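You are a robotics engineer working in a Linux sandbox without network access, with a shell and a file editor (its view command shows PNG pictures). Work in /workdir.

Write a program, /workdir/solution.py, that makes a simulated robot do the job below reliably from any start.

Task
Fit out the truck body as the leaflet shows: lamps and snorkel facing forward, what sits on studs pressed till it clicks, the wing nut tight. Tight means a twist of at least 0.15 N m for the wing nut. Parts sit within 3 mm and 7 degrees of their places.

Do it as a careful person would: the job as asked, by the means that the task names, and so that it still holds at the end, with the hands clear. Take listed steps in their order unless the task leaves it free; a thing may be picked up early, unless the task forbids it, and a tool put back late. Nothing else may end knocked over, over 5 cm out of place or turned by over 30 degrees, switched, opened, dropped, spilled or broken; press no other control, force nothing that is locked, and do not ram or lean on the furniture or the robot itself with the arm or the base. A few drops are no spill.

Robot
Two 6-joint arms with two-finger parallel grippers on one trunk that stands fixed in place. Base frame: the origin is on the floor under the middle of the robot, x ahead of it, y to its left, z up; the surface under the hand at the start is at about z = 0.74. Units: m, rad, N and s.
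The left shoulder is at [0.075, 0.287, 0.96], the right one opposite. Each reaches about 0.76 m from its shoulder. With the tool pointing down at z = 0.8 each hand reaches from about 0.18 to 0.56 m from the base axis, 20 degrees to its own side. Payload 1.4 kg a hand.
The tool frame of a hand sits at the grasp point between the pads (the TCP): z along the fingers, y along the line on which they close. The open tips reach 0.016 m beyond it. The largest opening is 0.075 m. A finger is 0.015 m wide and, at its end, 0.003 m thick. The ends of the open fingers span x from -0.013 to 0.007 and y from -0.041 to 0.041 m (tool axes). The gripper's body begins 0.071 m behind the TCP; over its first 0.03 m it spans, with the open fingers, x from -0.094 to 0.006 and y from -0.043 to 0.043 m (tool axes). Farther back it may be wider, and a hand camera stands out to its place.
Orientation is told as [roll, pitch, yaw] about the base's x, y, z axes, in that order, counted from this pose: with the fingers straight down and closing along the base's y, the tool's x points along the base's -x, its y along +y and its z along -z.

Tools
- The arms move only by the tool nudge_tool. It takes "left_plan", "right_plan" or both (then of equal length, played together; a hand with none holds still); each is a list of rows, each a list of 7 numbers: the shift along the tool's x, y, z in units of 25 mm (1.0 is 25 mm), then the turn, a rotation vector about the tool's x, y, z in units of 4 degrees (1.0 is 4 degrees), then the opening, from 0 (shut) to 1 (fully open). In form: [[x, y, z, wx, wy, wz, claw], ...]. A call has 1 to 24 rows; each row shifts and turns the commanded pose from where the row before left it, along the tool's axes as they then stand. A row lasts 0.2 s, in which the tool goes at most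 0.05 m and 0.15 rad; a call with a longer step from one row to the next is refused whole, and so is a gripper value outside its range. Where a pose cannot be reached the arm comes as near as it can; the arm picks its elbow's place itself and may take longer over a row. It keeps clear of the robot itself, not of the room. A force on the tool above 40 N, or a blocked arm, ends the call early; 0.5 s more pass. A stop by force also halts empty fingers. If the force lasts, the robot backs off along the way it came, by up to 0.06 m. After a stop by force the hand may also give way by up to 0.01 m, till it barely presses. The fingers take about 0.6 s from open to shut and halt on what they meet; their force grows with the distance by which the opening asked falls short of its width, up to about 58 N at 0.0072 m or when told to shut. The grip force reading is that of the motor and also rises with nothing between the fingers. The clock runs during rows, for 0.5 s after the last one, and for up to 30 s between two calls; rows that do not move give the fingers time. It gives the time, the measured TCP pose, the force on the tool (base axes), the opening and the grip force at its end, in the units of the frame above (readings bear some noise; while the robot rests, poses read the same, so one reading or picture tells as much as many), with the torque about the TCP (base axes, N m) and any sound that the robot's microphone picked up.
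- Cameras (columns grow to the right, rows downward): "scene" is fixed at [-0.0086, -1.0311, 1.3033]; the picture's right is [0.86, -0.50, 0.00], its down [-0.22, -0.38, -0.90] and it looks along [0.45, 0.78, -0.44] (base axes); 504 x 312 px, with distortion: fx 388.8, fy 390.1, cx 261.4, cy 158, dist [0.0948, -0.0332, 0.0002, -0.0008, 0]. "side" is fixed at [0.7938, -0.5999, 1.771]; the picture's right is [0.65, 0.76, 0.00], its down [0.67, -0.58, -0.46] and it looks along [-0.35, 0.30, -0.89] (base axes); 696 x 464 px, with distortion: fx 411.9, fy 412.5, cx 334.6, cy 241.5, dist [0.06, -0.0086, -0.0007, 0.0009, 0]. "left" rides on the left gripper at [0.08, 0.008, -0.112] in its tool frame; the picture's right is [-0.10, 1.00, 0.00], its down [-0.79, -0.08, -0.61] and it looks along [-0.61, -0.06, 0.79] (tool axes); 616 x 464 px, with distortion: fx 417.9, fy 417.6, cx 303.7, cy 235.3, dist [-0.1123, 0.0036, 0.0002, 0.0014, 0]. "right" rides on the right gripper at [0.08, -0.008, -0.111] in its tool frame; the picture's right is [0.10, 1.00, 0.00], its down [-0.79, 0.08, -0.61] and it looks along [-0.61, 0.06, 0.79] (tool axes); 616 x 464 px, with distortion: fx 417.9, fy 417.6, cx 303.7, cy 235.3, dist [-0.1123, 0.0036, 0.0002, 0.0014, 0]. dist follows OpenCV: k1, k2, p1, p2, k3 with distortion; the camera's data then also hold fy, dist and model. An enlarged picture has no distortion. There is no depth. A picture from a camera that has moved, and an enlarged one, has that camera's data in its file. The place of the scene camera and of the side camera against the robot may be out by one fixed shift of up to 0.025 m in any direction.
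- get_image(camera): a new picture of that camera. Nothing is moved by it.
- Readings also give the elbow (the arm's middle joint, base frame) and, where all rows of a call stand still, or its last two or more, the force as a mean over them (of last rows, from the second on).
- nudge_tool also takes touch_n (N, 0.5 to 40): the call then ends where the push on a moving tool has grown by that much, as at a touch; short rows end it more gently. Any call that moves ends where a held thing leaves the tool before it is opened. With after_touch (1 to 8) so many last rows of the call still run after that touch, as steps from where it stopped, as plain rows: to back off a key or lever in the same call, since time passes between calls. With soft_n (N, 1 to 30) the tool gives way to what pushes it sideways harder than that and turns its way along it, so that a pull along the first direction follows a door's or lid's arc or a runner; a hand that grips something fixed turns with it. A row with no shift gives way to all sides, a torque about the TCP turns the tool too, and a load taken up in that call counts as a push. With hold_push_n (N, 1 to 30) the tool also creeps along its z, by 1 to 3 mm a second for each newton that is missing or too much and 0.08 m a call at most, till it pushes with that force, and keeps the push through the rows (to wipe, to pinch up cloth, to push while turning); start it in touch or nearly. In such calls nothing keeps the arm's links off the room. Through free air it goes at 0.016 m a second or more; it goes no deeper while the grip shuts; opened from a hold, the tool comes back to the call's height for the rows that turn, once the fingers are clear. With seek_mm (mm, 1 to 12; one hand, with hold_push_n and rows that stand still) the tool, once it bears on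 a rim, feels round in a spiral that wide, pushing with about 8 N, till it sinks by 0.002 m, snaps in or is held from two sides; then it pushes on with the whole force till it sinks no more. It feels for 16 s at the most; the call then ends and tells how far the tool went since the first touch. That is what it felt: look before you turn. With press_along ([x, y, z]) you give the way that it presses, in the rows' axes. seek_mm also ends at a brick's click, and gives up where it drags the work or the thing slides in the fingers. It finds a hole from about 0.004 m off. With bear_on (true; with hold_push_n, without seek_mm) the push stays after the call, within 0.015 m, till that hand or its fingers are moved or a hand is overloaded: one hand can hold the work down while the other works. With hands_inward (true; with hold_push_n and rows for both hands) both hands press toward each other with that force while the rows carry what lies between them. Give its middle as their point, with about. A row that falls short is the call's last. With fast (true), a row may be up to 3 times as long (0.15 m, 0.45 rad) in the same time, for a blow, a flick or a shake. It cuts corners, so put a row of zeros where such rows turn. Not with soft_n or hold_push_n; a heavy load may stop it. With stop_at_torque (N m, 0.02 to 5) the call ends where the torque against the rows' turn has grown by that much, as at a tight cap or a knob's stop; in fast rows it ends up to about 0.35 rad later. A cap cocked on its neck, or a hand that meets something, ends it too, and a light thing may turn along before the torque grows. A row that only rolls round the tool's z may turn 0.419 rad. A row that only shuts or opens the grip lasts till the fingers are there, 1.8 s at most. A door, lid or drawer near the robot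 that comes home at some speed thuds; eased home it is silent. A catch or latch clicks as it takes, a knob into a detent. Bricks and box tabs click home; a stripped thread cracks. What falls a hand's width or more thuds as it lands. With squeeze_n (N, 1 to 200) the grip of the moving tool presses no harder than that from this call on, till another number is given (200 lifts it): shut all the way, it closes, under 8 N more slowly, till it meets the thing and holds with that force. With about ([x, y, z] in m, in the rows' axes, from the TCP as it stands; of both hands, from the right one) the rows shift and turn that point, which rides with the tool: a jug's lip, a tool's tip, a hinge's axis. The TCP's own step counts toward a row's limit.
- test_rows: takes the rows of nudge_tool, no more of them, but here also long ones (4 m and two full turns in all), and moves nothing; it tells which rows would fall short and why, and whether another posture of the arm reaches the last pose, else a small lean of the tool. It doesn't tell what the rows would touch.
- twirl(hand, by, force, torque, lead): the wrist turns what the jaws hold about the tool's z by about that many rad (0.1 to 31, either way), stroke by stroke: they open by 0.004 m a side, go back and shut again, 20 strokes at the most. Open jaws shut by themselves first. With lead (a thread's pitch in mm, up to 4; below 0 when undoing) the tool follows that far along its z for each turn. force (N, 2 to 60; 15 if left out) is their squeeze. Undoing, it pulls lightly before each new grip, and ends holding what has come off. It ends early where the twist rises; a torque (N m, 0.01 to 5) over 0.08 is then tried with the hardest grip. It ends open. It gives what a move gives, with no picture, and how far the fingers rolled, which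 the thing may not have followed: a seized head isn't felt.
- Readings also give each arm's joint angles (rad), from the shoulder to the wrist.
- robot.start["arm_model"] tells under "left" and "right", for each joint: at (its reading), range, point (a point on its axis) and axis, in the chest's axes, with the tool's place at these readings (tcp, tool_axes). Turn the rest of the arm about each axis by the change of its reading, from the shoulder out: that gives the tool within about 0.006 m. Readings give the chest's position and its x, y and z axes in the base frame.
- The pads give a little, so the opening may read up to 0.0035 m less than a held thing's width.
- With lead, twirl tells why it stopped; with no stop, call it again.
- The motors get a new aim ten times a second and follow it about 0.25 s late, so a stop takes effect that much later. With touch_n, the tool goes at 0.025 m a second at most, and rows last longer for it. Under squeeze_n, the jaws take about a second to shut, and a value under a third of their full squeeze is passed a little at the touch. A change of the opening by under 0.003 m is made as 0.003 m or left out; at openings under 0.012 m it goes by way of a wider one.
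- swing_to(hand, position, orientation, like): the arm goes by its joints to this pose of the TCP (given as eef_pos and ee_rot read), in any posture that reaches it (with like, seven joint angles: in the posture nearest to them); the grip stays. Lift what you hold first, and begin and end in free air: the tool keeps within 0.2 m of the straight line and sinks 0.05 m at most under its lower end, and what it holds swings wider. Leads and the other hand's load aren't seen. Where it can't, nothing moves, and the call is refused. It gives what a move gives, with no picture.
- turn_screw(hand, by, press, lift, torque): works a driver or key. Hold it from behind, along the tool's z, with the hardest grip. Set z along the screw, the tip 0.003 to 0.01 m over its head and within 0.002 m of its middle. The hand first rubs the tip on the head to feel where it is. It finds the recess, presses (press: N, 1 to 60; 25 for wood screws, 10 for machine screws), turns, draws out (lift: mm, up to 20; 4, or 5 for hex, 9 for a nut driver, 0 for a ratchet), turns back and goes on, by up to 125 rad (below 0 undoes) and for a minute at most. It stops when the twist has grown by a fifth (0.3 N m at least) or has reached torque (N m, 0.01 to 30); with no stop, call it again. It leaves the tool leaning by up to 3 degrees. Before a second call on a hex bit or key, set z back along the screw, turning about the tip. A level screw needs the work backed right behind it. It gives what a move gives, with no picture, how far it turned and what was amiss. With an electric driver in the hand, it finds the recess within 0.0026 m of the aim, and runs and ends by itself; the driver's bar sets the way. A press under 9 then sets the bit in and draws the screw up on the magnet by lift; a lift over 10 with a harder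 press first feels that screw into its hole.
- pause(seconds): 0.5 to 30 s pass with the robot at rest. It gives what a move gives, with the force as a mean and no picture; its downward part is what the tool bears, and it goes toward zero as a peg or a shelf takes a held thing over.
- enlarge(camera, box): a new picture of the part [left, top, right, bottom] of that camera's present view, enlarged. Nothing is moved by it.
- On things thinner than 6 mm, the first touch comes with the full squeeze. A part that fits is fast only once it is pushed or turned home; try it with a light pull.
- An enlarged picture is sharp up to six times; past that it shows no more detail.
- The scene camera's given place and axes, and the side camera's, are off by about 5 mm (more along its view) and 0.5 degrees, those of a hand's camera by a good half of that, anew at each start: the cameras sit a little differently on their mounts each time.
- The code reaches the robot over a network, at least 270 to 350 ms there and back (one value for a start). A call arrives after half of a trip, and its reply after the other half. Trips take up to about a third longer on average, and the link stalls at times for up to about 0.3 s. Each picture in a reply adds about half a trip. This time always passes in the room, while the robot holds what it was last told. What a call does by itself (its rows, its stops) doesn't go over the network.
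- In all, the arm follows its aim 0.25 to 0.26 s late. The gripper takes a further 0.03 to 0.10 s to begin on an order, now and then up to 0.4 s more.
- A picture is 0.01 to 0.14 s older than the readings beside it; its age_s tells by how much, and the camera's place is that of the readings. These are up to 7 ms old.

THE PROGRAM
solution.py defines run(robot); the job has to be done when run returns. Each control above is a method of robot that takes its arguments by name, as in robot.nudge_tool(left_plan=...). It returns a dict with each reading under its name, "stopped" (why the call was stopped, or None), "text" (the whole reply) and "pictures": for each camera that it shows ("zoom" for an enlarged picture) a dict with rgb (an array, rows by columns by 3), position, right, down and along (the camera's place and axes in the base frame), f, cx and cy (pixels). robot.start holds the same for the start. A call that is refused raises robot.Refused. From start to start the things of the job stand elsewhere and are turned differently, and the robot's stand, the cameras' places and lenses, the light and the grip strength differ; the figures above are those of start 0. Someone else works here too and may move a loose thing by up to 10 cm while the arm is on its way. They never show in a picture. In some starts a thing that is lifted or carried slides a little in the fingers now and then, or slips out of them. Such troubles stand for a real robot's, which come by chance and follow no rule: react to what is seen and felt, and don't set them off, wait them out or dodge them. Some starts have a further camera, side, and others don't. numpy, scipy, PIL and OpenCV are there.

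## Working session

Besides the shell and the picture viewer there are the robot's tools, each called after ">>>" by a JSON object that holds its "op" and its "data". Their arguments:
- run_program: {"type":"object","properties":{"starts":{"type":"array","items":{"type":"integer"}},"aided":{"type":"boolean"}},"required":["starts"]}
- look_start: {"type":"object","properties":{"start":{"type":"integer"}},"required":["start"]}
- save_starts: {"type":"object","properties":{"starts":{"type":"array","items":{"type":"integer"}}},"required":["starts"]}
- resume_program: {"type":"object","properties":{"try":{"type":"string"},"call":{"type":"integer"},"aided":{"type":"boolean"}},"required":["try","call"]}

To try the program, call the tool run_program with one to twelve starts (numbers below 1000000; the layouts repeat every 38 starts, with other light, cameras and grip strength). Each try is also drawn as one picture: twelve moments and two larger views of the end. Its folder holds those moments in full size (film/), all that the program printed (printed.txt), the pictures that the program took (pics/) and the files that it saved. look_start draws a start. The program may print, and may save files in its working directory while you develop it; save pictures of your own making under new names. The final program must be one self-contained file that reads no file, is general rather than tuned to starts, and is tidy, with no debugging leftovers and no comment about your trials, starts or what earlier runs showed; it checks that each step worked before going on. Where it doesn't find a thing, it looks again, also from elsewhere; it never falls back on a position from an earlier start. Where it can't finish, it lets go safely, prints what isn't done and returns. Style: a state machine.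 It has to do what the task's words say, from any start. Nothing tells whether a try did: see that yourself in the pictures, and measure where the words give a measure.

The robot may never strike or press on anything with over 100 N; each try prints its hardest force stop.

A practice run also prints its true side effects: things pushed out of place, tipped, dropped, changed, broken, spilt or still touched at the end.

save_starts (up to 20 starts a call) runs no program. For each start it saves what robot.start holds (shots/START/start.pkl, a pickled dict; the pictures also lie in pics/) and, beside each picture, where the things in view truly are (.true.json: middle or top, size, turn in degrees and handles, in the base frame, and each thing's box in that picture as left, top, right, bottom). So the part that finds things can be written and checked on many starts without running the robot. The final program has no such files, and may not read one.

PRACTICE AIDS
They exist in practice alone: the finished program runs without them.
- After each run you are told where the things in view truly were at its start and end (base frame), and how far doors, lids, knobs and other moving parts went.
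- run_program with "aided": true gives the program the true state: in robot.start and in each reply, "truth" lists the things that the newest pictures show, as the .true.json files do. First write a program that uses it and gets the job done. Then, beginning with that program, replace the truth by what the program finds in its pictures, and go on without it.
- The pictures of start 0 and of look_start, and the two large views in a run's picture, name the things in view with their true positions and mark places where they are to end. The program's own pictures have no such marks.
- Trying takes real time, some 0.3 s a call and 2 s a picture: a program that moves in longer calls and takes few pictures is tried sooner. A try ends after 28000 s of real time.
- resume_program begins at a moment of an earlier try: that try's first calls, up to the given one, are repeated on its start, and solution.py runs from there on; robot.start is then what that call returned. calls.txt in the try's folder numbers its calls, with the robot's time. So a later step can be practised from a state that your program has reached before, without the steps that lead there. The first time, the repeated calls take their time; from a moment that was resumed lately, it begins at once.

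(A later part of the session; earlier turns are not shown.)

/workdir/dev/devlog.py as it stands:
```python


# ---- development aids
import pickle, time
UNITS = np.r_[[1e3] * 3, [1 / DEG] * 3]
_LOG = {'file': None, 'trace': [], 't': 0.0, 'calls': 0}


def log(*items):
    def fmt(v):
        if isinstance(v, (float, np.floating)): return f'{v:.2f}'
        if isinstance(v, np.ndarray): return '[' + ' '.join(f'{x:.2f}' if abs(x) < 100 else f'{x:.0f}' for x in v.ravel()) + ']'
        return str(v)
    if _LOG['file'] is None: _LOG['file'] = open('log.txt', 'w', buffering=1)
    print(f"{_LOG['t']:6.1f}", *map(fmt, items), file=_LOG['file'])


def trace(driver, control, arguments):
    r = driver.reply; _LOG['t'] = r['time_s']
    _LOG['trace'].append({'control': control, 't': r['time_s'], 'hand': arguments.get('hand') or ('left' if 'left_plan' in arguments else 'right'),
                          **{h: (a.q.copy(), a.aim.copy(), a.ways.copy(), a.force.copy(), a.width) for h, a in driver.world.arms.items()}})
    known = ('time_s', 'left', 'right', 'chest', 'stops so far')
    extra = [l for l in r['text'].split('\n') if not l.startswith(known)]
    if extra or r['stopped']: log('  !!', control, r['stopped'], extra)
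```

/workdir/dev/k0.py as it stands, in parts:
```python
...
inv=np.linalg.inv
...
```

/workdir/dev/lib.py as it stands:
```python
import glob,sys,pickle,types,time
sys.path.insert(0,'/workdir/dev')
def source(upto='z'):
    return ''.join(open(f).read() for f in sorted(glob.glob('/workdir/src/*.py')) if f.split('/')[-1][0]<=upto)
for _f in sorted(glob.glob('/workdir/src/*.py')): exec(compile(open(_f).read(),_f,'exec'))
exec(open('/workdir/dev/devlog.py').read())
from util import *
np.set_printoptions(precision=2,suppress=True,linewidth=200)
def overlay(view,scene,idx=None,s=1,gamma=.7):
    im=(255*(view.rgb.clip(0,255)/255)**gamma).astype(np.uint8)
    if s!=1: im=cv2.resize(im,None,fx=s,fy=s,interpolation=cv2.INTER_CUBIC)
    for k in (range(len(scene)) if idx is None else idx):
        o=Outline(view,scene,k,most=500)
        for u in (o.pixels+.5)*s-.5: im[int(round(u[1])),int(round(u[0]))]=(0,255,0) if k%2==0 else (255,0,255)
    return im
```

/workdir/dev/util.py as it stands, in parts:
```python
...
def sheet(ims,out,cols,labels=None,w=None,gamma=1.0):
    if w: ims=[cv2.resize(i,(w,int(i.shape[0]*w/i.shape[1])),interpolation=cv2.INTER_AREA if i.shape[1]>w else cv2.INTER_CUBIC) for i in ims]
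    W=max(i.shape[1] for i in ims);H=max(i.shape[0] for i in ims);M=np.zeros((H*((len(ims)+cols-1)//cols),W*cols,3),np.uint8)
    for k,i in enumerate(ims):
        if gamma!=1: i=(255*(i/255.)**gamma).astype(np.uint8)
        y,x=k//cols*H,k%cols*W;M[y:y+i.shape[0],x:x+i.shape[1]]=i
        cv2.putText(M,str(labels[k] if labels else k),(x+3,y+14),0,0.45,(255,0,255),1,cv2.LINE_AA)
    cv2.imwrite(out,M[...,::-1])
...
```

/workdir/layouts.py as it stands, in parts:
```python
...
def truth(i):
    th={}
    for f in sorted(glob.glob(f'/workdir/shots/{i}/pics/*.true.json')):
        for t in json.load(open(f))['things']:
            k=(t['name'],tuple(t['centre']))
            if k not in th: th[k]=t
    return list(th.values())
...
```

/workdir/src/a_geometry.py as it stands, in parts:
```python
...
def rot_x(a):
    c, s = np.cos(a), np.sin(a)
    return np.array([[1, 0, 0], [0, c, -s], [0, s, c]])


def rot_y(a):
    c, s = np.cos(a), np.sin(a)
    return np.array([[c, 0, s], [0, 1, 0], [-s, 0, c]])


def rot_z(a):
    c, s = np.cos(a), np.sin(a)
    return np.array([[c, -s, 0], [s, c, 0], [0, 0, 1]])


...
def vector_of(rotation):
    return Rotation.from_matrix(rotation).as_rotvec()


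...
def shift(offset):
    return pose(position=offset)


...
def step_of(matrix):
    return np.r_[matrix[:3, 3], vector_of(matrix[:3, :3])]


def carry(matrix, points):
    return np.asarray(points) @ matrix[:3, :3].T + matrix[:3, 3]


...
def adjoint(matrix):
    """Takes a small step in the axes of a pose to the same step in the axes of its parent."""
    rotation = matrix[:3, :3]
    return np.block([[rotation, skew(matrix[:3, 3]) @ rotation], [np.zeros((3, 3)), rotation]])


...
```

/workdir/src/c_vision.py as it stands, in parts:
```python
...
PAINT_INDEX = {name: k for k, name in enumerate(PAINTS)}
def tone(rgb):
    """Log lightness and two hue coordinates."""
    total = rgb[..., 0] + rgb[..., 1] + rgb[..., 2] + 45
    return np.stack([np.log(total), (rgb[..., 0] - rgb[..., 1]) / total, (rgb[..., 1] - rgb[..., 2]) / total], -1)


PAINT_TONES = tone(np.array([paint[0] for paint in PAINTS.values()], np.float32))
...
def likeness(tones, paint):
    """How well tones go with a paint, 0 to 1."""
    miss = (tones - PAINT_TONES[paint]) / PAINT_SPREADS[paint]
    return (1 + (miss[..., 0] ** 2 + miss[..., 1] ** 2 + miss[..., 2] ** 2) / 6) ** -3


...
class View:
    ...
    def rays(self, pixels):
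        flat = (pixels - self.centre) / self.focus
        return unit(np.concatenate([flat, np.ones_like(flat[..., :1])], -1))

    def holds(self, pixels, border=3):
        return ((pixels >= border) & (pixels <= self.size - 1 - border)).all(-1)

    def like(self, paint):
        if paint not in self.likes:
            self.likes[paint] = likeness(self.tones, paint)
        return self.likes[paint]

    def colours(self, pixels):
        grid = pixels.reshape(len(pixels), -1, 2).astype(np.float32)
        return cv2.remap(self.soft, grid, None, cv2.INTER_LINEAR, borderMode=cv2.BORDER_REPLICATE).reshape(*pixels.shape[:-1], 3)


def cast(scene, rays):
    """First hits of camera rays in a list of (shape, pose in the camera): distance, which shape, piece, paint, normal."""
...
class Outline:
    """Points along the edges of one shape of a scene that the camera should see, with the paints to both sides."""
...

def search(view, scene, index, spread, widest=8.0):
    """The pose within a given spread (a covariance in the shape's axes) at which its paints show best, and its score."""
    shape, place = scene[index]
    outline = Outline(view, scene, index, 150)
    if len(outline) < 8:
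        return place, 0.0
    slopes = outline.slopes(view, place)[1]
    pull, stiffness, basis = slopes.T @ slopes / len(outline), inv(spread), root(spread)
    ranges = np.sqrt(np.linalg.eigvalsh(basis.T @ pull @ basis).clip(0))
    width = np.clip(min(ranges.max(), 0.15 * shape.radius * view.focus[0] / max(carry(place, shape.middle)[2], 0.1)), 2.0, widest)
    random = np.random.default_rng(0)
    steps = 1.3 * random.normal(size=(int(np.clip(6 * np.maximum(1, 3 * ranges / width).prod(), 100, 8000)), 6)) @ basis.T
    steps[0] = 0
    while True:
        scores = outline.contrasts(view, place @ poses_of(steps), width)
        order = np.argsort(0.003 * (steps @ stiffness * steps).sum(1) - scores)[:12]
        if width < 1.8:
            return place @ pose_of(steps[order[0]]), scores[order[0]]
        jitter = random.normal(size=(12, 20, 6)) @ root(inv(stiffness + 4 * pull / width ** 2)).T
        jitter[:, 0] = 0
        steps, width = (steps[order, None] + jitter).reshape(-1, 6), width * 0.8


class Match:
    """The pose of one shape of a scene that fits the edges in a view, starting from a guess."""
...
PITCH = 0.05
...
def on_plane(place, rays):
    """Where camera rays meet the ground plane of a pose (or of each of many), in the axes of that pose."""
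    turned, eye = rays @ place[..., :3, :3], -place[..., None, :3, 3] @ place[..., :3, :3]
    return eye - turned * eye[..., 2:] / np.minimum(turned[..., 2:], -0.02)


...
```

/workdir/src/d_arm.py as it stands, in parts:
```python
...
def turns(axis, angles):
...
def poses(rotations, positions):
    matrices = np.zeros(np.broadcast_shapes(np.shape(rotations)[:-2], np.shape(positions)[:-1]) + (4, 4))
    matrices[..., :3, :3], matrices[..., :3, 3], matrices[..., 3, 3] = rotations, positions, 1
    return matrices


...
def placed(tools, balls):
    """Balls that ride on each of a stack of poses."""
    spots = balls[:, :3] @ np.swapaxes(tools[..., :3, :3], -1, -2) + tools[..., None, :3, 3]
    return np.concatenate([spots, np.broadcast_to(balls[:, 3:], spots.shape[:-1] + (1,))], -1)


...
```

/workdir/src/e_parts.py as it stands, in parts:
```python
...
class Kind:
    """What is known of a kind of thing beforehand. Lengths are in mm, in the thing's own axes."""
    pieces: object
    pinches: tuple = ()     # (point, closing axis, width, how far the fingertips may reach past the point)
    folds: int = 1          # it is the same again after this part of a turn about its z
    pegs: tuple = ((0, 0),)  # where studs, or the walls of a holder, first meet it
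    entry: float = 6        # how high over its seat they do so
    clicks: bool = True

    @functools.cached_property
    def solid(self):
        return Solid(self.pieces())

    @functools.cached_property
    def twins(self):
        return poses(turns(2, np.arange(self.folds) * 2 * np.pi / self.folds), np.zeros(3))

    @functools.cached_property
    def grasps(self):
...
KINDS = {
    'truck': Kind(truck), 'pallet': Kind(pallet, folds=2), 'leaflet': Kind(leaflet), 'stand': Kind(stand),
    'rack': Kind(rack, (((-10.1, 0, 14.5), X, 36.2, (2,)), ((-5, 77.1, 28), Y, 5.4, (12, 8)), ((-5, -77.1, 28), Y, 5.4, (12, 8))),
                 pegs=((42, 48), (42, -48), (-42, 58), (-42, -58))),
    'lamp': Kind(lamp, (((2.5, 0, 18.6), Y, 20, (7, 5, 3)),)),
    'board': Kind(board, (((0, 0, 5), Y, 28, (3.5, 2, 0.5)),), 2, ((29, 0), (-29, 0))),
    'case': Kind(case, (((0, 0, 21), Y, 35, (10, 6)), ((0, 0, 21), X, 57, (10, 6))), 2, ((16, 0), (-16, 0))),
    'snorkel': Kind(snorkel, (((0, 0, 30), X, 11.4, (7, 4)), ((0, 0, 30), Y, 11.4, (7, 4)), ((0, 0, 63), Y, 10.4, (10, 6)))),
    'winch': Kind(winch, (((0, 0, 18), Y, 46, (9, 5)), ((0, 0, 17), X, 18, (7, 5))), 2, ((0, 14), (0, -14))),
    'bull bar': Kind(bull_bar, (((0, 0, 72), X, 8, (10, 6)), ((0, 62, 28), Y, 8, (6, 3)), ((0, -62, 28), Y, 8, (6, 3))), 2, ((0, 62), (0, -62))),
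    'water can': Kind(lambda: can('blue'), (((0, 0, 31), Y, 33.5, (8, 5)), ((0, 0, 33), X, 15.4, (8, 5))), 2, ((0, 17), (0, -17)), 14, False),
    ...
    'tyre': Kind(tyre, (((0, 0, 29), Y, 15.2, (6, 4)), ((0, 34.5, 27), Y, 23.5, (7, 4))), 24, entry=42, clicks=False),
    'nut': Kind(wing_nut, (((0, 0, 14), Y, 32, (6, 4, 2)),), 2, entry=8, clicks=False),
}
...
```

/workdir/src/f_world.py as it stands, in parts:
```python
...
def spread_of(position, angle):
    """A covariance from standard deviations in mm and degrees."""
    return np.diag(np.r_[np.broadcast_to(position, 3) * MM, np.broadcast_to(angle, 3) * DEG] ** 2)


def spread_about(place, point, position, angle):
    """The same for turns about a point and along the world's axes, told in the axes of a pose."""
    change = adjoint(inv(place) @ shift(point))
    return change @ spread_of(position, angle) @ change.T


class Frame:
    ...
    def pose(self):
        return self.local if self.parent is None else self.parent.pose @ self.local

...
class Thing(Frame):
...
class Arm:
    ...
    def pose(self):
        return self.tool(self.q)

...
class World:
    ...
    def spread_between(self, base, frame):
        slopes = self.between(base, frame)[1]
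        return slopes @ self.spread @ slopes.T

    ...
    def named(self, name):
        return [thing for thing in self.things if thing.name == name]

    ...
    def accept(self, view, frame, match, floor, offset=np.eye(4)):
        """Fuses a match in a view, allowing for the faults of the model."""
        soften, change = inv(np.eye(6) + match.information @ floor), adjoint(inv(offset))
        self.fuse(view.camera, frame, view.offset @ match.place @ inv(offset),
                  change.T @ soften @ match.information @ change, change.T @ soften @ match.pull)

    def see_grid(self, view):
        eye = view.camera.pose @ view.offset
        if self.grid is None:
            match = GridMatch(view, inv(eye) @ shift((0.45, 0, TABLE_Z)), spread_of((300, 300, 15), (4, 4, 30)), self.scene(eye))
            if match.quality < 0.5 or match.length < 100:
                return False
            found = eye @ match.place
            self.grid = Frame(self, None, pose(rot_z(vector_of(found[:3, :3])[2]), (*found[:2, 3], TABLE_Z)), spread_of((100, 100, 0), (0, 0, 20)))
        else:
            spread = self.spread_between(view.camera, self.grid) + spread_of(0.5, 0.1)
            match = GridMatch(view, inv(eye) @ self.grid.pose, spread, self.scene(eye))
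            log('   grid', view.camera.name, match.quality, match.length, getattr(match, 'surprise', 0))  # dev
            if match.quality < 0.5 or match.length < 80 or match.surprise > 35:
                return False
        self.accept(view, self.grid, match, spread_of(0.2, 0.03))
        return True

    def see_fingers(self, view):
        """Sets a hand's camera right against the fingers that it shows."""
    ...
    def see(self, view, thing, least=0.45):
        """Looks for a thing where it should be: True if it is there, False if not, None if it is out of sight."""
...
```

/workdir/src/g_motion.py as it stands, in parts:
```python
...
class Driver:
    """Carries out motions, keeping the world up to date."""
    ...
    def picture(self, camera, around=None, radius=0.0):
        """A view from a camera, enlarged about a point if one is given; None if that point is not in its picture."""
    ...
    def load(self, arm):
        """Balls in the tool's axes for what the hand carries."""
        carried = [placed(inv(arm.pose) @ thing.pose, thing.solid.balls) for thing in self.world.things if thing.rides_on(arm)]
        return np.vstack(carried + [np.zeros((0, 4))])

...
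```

View /workdir/tmp/a.png

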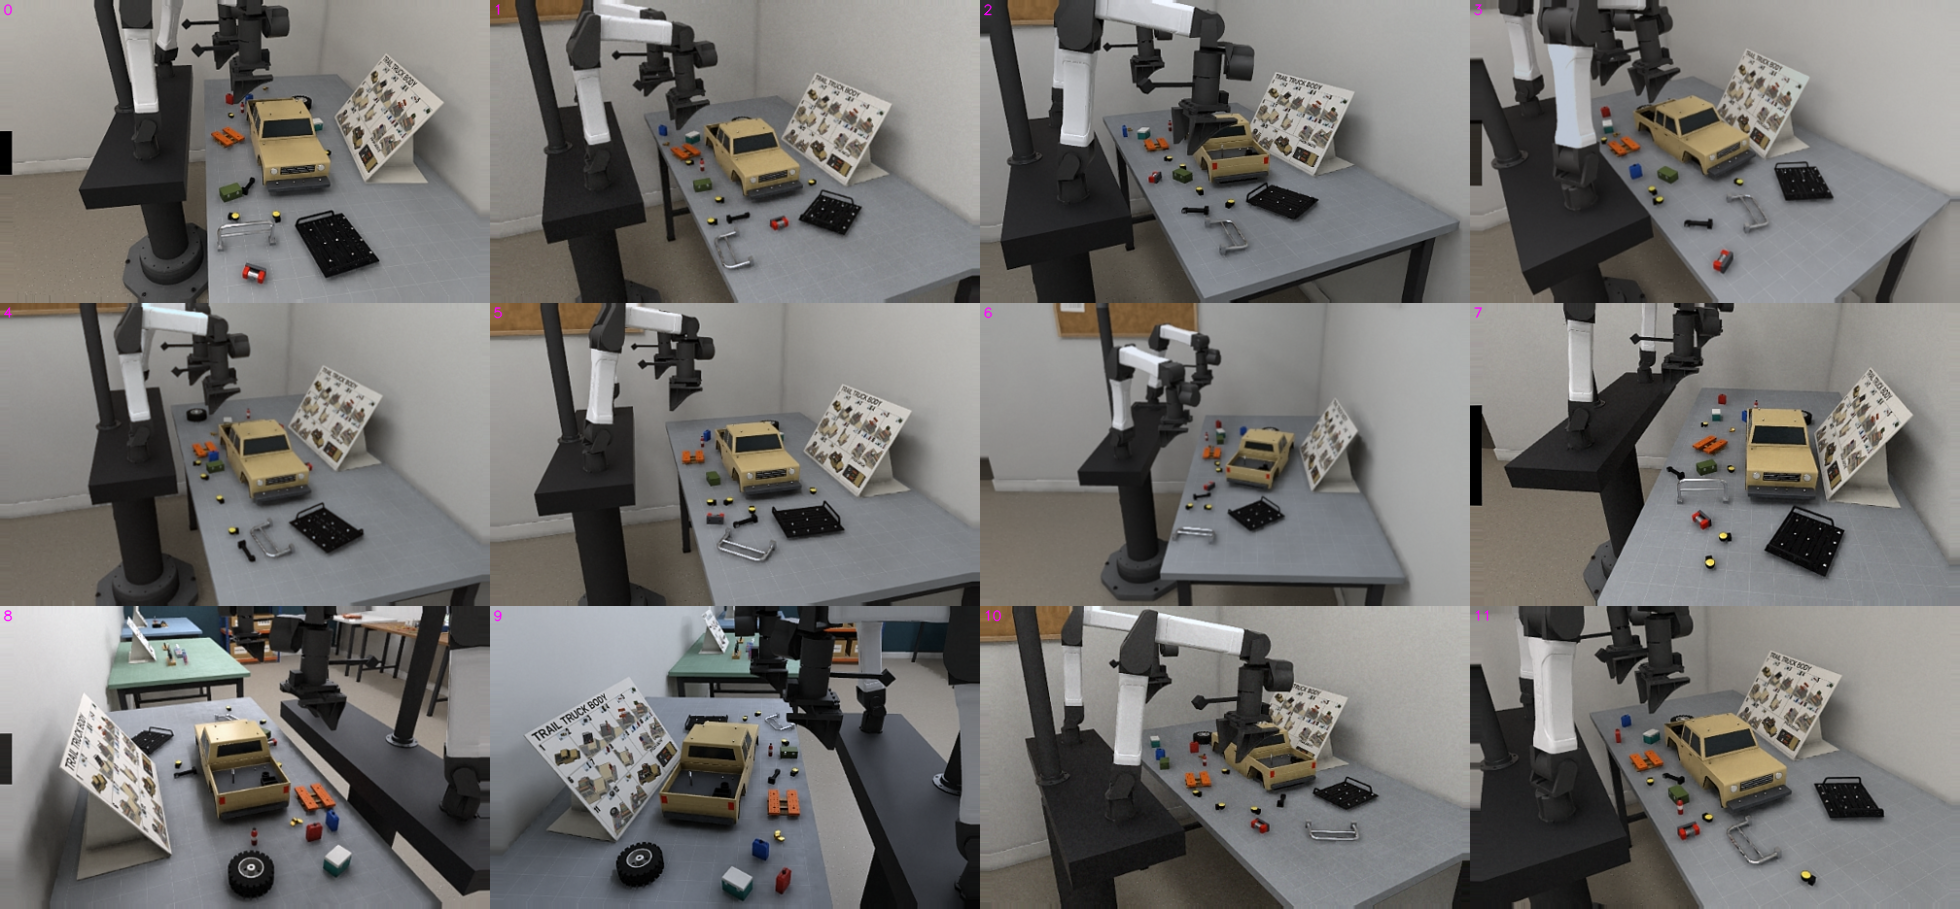

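```bash
cd /workdir; export OMP_NUM_THREADS=1 OPENBLAS_NUM_THREADS=1; cat > src/h_survey.py <<'E'


# ---------------------------------------------------------------- finding things

# paints by which things are noticed: the kinds that show each, how high it lies (mm), and its least and most area (mm2)
SIGNS = {
    'orange': (('board',), 19, 900, 4500), 'green': (('case',), 20, 600, 4500), 'blue': (('water can',), 25, 200, 2600),
    'teal': (('cooler',), 15, 100, 2600), 'yellow': (('lamp',), 14, 70, 420), 'brass': (('nut',), 7, 50, 520),
    'red': (('fuel can', 'winch', 'extinguisher'), 20, 50, 2600), 'white': (('tyre', 'cooler'), 33, 700, 2600),
    'black': (('rack', 'tyre', 'snorkel'), 12, 400, 30000), 'wood': (('pallet',), 6, 500, 7000), 'steel': (('bull bar',), 10, 1500, 16000),
}
WORKSPACE = np.array([(0.14, -0.85), (0.86, 0.75)])


def resting(solid, rotation, spot, height=TABLE_Z):
    """The pose in which a solid lies on a level top with its middle over a spot."""
    return pose(rotation, np.r_[spot[:2] - (rotation @ solid.middle)[:2], height - (solid.corners @ rotation[2]).min()])


def lying_spread(solid, place, position, yaw, tilt=0.3):
    return spread_about(place, carry(place, solid.middle), (position, position, 0.2), (tilt, tilt, yaw))


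def coverage(view, scene, index):
    """How much the pixels that a shape of a scene would cover speak for it: their mean, and their area."""
    shape, place = scene[index]
    corners = view.pixels(carry(place, shape.corners))
    low, high = corners.min(0).clip(0, view.size - 1), corners.max(0).clip(0, view.size - 1)
    pixels = low + (high - low) * (np.indices((36, 36)).reshape(2, -1).T + 0.5) / 36
    _, which, _, paint, _ = cast(scene, view.rays(pixels))
    own = which == index
    if not own.any():
        return 0.0, 0.0
    tones = tone(view.colours(pixels[own]))
    odds = (likeness(tones, paint[own]) + 0.03) / np.maximum(likeness(tones, 0), 0.1)
    return np.log(odds).mean(), own.mean() * (high - low).prod() * (carry(place, shape.middle)[2] / view.focus[0]) ** 2


def glints(view):
    """Where thin bright or dark streaks without colour lie, as polished tubes make them, filled in."""
    light = view.tones[..., 0]
    round_about = cv2.morphologyEx(light, cv2.MORPH_OPEN, np.ones((11, 11), np.uint8))
    streaks = (light - round_about > 0.2) & (light > PAINT_TONES[0, 0]) & (np.abs(view.tones[..., 1:]).max(-1) < 0.05)
    return cv2.dilate(streaks.astype(np.uint8), np.ones((9, 9), np.uint8)) > 0


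class Surveyor:
    """Takes pictures and brings the world up to date with them."""

    def __init__(self, driver):
        self.driver, self.world = driver, driver.world

    def read(self, view, things):
        """Looks for known things in a view, the biggest first, and tells which are there."""
        eye = inv(view.camera.pose @ view.offset)
        sizes = {}
        for thing in things:
            middle = carry(eye, thing.middle)
            size = thing.solid.radius / max(middle[2], 0.02)
            if middle[2] > -thing.solid.radius and view.holds(view.pixels(middle), -1.5 * size * view.focus[0]):
                sizes[thing] = size
        return {thing: self.world.see(view, thing) for thing in sorted(sizes, key=sizes.get, reverse=True)}

    def look(self, camera, things, around=None, radius=0.0):
        view = self.driver.picture(camera, around, radius)
        if view is None:
            return {}
        if camera.parent is not None and (around is None or radius > 0.06):
            self.world.see_grid(view)
        seen = self.read(view, things)
        snap(self.world, view, things)  # dev
        return seen

    def spots(self, view, paint, height, least, most):
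        """Places where a paint shows and nothing known accounts for it."""
        eye = view.camera.pose @ view.offset
        mask = glints(view) if paint == 'steel' else view.like(PAINT_INDEX[paint]) > np.maximum(0.25, view.like(0))
        mask = mask.astype(np.uint8)
        if paint != 'steel':
            mask = cv2.morphologyEx(mask, cv2.MORPH_OPEN, np.ones((3, 3), np.uint8))
        scene = self.world.scene(eye)
        coarse = np.stack(np.meshgrid(np.arange(2, view.size[0], 4), np.arange(2, view.size[1], 4)), -1)
        if not hasattr(view, 'taken') or view.known != len(scene):
            view.known, view.taken = len(scene), (cast(scene, view.rays(coarse.reshape(-1, 2)))[1] >= 0).reshape(coarse.shape[:2])
        taken = cv2.dilate(np.kron(view.taken, np.ones((4, 4))).astype(np.uint8), np.ones((5, 5), np.uint8))
        mask[:len(taken), :taken.shape[1]] &= 1 - taken[:len(mask), :mask.shape[1]]
        _, _, sizes, centres = cv2.connectedComponentsWithStats(cv2.morphologyEx(mask, cv2.MORPH_CLOSE, np.ones((5, 5), np.uint8)))
        level = inv(eye) @ shift(Z * (TABLE_Z + height * MM))
        points = on_plane(level, view.rays(centres[1:])) + Z * (TABLE_Z + height * MM)
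        areas = sizes[1:, 4] * (norm(points - eye[:3, 3], axis=1) / view.focus[0] / MM) ** 2
        good = (areas > least) & (areas < most) & (points[:, :2] > WORKSPACE[0]).all(1) & (points[:, :2] < WORKSPACE[1]).all(1)
        return points[good][np.argsort(-areas[good])]

    def identify(self, view, names, spot, height=TABLE_Z, reach=None):
        """The likeliest of some kinds near a spot: its name, its pose, and how good the likeness is; or None."""
        eye = view.camera.pose @ view.offset
        scene, trials, best = self.world.scene(eye) + [None], [], None
        blur = self.world.spread_between(None, view.camera)
        for name in names:
            kind = KINDS[name]
            sweep = 2 * np.pi / kind.folds
            yaws = np.arange(0, sweep - 1e-6, min(sweep, (15 if kind.solid.radius > 0.04 else 22.5) * DEG))
            for rest, yaw in itertools.product(kind.rests, yaws):
                place = resting(kind.solid, rot_z(yaw) @ rest, spot, height)
                scene[-1] = (kind.solid, inv(eye) @ place)
                spread = lying_spread(kind.solid, place, reach or 3 + 0.17 * kind.solid.radius / MM, 8, kind.wobble)
                guess, score = search(view, scene, len(scene) - 1, spread, effort=0.4)
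                trials.append((score, name, guess))
        trials.sort(key=lambda trial: -trial[0])
        for name in names:
            kind = KINDS[name]
            for _, _, guess in [trial for trial in trials if trial[1] == name][:6]:
                scene[-1] = (kind.solid, guess)
                change = adjoint(inv(view.offset @ guess))
                spread = lying_spread(kind.solid, eye @ guess, 4, 6, kind.wobble) + change @ blur @ change.T
                guess = search(view, scene, len(scene) - 1, spread)[0]
                match = Match(view, scene, len(scene) - 1, spread, guess)
                scene[-1] = (kind.solid, match.place)
                likely, area = coverage(view, scene, len(scene) - 1)
                worth = likely * area + 0.01 * (match.quality - 0.35) * match.length
                if match.length > 1.5 * kind.solid.radius and (best is None or worth > best[0]):
                    best = worth, name, eye @ match.place, match.quality, likely
        log('  identify', view.camera.name, names, spot, best and (best[1], best[0] / MM ** 2, best[3], best[4], carry(best[2], KINDS[best[1]].solid.middle)))  # dev
        return best[1:3] if best and best[3] > 0.45 and best[4] > -0.2 else None

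    def enter(self, view, name, place, height=TABLE_Z):
        """Adds a thing that a view shows to the world."""
        kind = KINDS[name]
        rest = max(kind.rests, key=lambda rest: rest[2] @ place[2, :3])
        turn = place[:3, :3] @ rest.T
        place = resting(kind.solid, rot_z(np.arctan2(turn[1, 0] - turn[0, 1], turn[0, 0] + turn[1, 1])) @ rest, carry(place, kind.solid.middle), height)
        thing = Thing(self.world, name, place, lying_spread(kind.solid, place, 2, 2, kind.wobble) if name != 'truck' else lying_spread(kind.solid, place, 30, 3, 0.03))
        self.world.see(view, thing, 0.3)
        return thing

    def find_truck(self, view):
        for spot in self.spots(view, 'tan', 85, 12000, 200000)[:2]:
            found = self.identify(view, ('truck',), spot)
            if found:
                return self.enter(view, *found)

    def find_leaflet(self, view):
        """The leaflet stands behind the truck; it is known by its dense print on white."""
        light = view.tones[..., 0]
        busy = cv2.blur(np.abs(light - cv2.blur(light, (3, 3))), (7, 7)) > 0.012
        paper = cv2.dilate(((light > PAINT_TONES[0, 0] + 0.1) & (np.abs(view.tones[..., 1:]).max(-1) < 0.05)).astype(np.uint8), np.ones((7, 7)))
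        printed = (busy * paper).astype(np.float32)
        across, up = np.mgrid[-1.2:1.21:0.1, -0.14:1.15:0.08].reshape(2, -1)
        points, inside = MM * np.c_[149 * up, 212 * across, 260 * up], (np.abs(across) < 1.01) & (up > 0) & (up < 1)
        eye, random = view.camera.pose @ view.offset, np.random.default_rng(0)
        open_to_view = cv2.resize(1 - view.taken.astype(np.float32), tuple(view.size))
        trials, scale = np.c_[self.world.named('truck')[0].middle[None, :2] + (0.22, 0), 0], np.array([0.08, 0.12, 0.12])
        for _ in range(7):
            trials = (trials[:, None] + scale * random.normal(size=(len(trials), 1500 // len(trials), 3))).reshape(-1, 3)
            places = poses(turns(2, trials[:, 2]), np.c_[trials[:, :2], np.full(len(trials), TABLE_Z)])
            pixels = view.pixels(placed(inv(eye) @ places, np.c_[points, 0 * up])[..., :3]).astype(np.float32)
            votes = cv2.remap((printed - 0.45) * open_to_view, pixels, None, cv2.INTER_NEAREST)
            scores = votes @ np.where(inside, 1, -0.6) / inside.sum() - 0.1 * trials[:, 2] ** 2
            trials, scale = trials[np.argsort(-scores)[:15]], 0.6 * scale
        log('  leaflet', trials[0], scores.max())  # dev
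        if scores.max() > 0.15:
            place = places[scores.argmax()]
            return Thing(self.world, 'leaflet', place, lying_spread(KINDS['leaflet'].solid, place, 8, 2, 0.03))
E
python - <<'E'
p='/workdir/src/c_vision.py';s=open(p).read()
s=s.replace("def search(view, scene, index, spread, widest=8.0):","def search(view, scene, index, spread, effort=1.0):").replace("2.0, widest)","2.0, 8.0 / effort)")
s=s.replace("100, 8000)), 6))","100, 8000 * effort)), 6))").replace("if width < 1.8:","if width < 1.8 / effort:")
open(p,'w').write(s)
p='/workdir/src/e_parts.py';s=open(p).read()
s=s.replace("    clicks: bool = True\n","    clicks: bool = True\n    rests: tuple = (np.eye(3),)  # how it may lie on the table\n    wobble: float = 0.3     # and by how many degrees it may lean from that\n")
s=s.replace("(7, 5, 3)),)),","(7, 5, 3)),), rests=(rot_y(-90 * DEG),)),")
s=s.replace("Y, 10.4, (10, 6)))),","Y, 10.4, (10, 6))),\n                    rests=(rot_x(93 * DEG), rot_x(-93 * DEG)), wobble=1),")
s=s.replace("2, ((0, 14), (0, -14))),\n    'bull","2, ((0, 14), (0, -14)), rests=(rot_y(93 * DEG),), wobble=1),\n    'bull")
s=s.replace("2, ((0, 62), (0, -62))),","2, ((0, 62), (0, -62)),\n                     rests=(rot_y(96 * DEG), np.eye(3))),")
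s=s.replace("2, entry=8, clicks=False),","2, entry=8, clicks=False, rests=(rot_y(95 * DEG),), wobble=8),")
open(p,'w').write(s)
p='/workdir/src/h_survey.py';s=open(p).read()
s=s.replace("""            sweep = 2 * np.pi / kind.folds
            yaws = np.arange(0, sweep - 1e-6, min(sweep, (15 if kind.solid.radius > 0.04 else 22.5) * DEG))
            for rest, yaw in itertools.product(kind.rests, yaws):
""","""            step = (15 if kind.solid.radius > 0.04 else 22.5) * DEG
            for rest, yaw in [(rest, yaw) for rest in kind.rests
                              for yaw in np.arange(0, 2 * np.pi / (kind.folds if abs(rest[2, 2]) > 0.9 else 1) - 1e-6, step)]:
""")
open(p,'w').write(s)
p='/workdir/src/f_world.py';s=open(p).read()
s=s.replace("""                return False
        self.accept(view, self.grid, match, spread_of(0.2, 0.03))
""","""                return False
            if max(spread[0, 0], spread[1, 1]) > (0.2 * PITCH) ** 2:  # one line may be taken for the next
                floor = spread_of((500, 500, 0.2), 0.03)
        self.accept(view, self.grid, match, floor)
""").replace("""        eye = view.camera.pose @ view.offset
        if self.grid is None:""","""        eye, floor = view.camera.pose @ view.offset, spread_of(0.2, 0.03)
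        if self.grid is None:""")
open(p,'w').write(s)
E
cat >> dev/devlog.py <<'E'


def snap(world, view, things=None, name=None):
    if not _LOG.get('snap', True): return
    scene = world.scene(view.camera.pose @ view.offset)
    im = (255 * (view.rgb.clip(0, 255) / 255) ** .7).astype(np.uint8)
    for k, t in enumerate(world.things):
        if things is None or t in things:
            for u in Outline(view, scene, k, 300).pixels: im[int(round(u[1])), int(round(u[0]))] = (255, 0, 255) if t.parent in world.arms.values() else (0, 255, 0)
    if name is None:
        _LOG['calls'] += 1; name = f"v{_LOG['calls']:03d}_{int(_LOG['t'])}_{view.camera.name}.jpg"; log('   ->', name)
    if name: cv2.imwrite(name, im[..., ::-1], [1, 92])
    return im
E
cat > dev/t5.py <<'E'
from lib import *
import os;os.chdir('/workdir/tmp');sys.path.insert(0,'/workdir')
from layouts import truth
ims=[]
for i in map(int,sys.argv[1:]):
    s=pickle.load(open(f'/workdir/shots/{i}/start.pkl','rb'));t0=time.time();log('START',i)
    W=World(s);D=Driver(types.SimpleNamespace(start=s),W);S=Surveyor(D);V={n:c.view(s['pictures'][n]) for n,c in W.cameras.items()}
    for h in HANDS: W.see_fingers(V[h])
    tr=S.find_truck(V['scene'])
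    if tr is None: print(i,'no truck');continue
    r=[]
    for h in ('right','left'): r+=[W.see_grid(V[h]),W.see(V[h],tr)]
    r+=[W.see_grid(V['left']),W.see(V['side'],tr)]
    S.spots(V['scene'],'tan',0,0,0);lf=S.find_leaflet(V['scene'])
    t=[t for t in truth(i) if t['name']=='truck body'][0]
    print(i,''.join('N' if x is None else '01'[x] for x in r),(tr.middle[:2]-t['centre'][:2])*1e3,round(vector_of(tr.pose[:3,:3])[2]/DEG-t['yaw'],1),'grid yaw',round(vector_of(W.grid.pose[:3,:3])[2]/DEG,1),lf and step_of(lf.pose)[[0,1,5]],round(time.time()-t0,1),flush=True)
    ims+=[snap(W,V['scene'],None,'')]
sheet(ims,'/workdir/tmp/a.png',5,w=400)
E
cd dev; python t5.py 0 1 4 6 9 14 18 20 25 26 30 34 37 33 21; grep -v see ../tmp/log.txt | head -30
```

```text
0 111111 [1.39 3.46] 0.2 grid yaw -0.1 [ 0.75 -0.11 -0.02] 6.1
1 111111 [ 0.12 -2.03] -0.2 grid yaw -0.1 [ 0.72 -0.14 -0.13] 5.1
4 111111 [-5.69 -7.05] -0.0 grid yaw 0.0 [ 0.81 -0.19  0.08] 3.5
6 no truck
9 111111 [ 2.56 -2.37] -0.7 grid yaw -0.2 [ 0.68 -0.08 -0.19] 3.8
14 111111 [-1.46 -1.17] -0.4 grid yaw -0.0 [ 0.71 -0.13  0.12] 4.0
18 111101 [-11.1    2.15] 0.2 grid yaw 0.1 [ 0.81 -0.24  0.05] 3.3
20 111111 [0.63 1.01] 0.1 grid yaw 0.2 [ 0.82 -0.18  0.03] 3.0
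25 111111 [-6.29  1.4 ] -0.4 grid yaw 0.1 [ 0.77 -0.11 -0.06] 3.1
26 111111 [-3.76  2.75] -0.3 grid yaw 0.1 [ 0.64 -0.07  0.04] 3.1
30 111111 [1.64 2.07] -0.4 grid yaw -0.1 [ 0.72 -0.12 -0.18] 2.9
34 no truck
37 111111 [-2.38 -2.67] 0.1 grid yaw -0.3 [ 0.79  0.05 -0.04] 4.7
33 111111 [1.57 5.41] 0.1 grid yaw 0.2 [ 0.79 -0.06  0.18] 4.7
21 111111 [-4.31  3.12] -0.5 grid yaw 0.1 [ 0.81  0.1  -0.12] 4.5
   0.0 START 0
   0.0    finger left 0.83 0.18 3.52
   0.0    finger left 0.76 0.19 2.72
   0.0    finger right 0.73 0.19 5.34
   0.0    finger right 0.76 0.18 12.31
   0.0   identify scene ('truck',) [0.53 -0.19 0.82] ('truck', np.float64(114187.93872337183), np.float64(0.6257565644523588), np.float32(1.6963413), array([ 0.55, -0.12,  0.83]))
   0.0    grid left 0.90 1187.10 1.15
   0.0    grid left 0.90 1187.61 0.64
   0.0   leaflet [0.75 -0.11 -0.02] 0.48
   0.0 START 1
   0.0    finger left 0.83 0.19 3.12
   0.0    finger left 0.71 0.19 15.86
   0.0    finger right 0.70 0.19 3.16
   0.0    finger right 0.78 0.17 31.62
   0.0   identify scene ('truck',) [0.46 -0.24 0.82] ('truck', np.float64(126895.59788766809), np.float64(0.6530288482668888), np.float32(1.7600938), array([ 0.46, -0.17,  0.82]))
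   0.0    grid left 0.89 1225.62 2.14
   0.0    grid left 0.89 1232.50 0.69
   0.0   leaflet [0.72 -0.14 -0.13] 0.59
   0.0 START 4
   0.0    finger left 0.83 0.18 2.67
   0.0    finger left 0.76 0.19 9.45
   0.0    finger right 0.74 0.19 6.50
   0.0    finger right 0.72 0.19 4.31
   0.0   identify scene ('truck',) [0.56 -0.25 0.82] ('truck', np.float64(115234.69938405919), np.float64(0.6396894877492383), np.float32(1.6467465), array([ 0.56, -0.19,  0.83]))
   0.0    grid left 0.70 880.15 11.31
   0.0    grid left 0.70 896.70 1.39
   0.0   leaflet [0.81 -0.19 0.08] 0.58
   0.0 START 6
   0.0    finger left 0.79 0.18 4.14
   0.0    finger left 0.69 0.19 25.61
```

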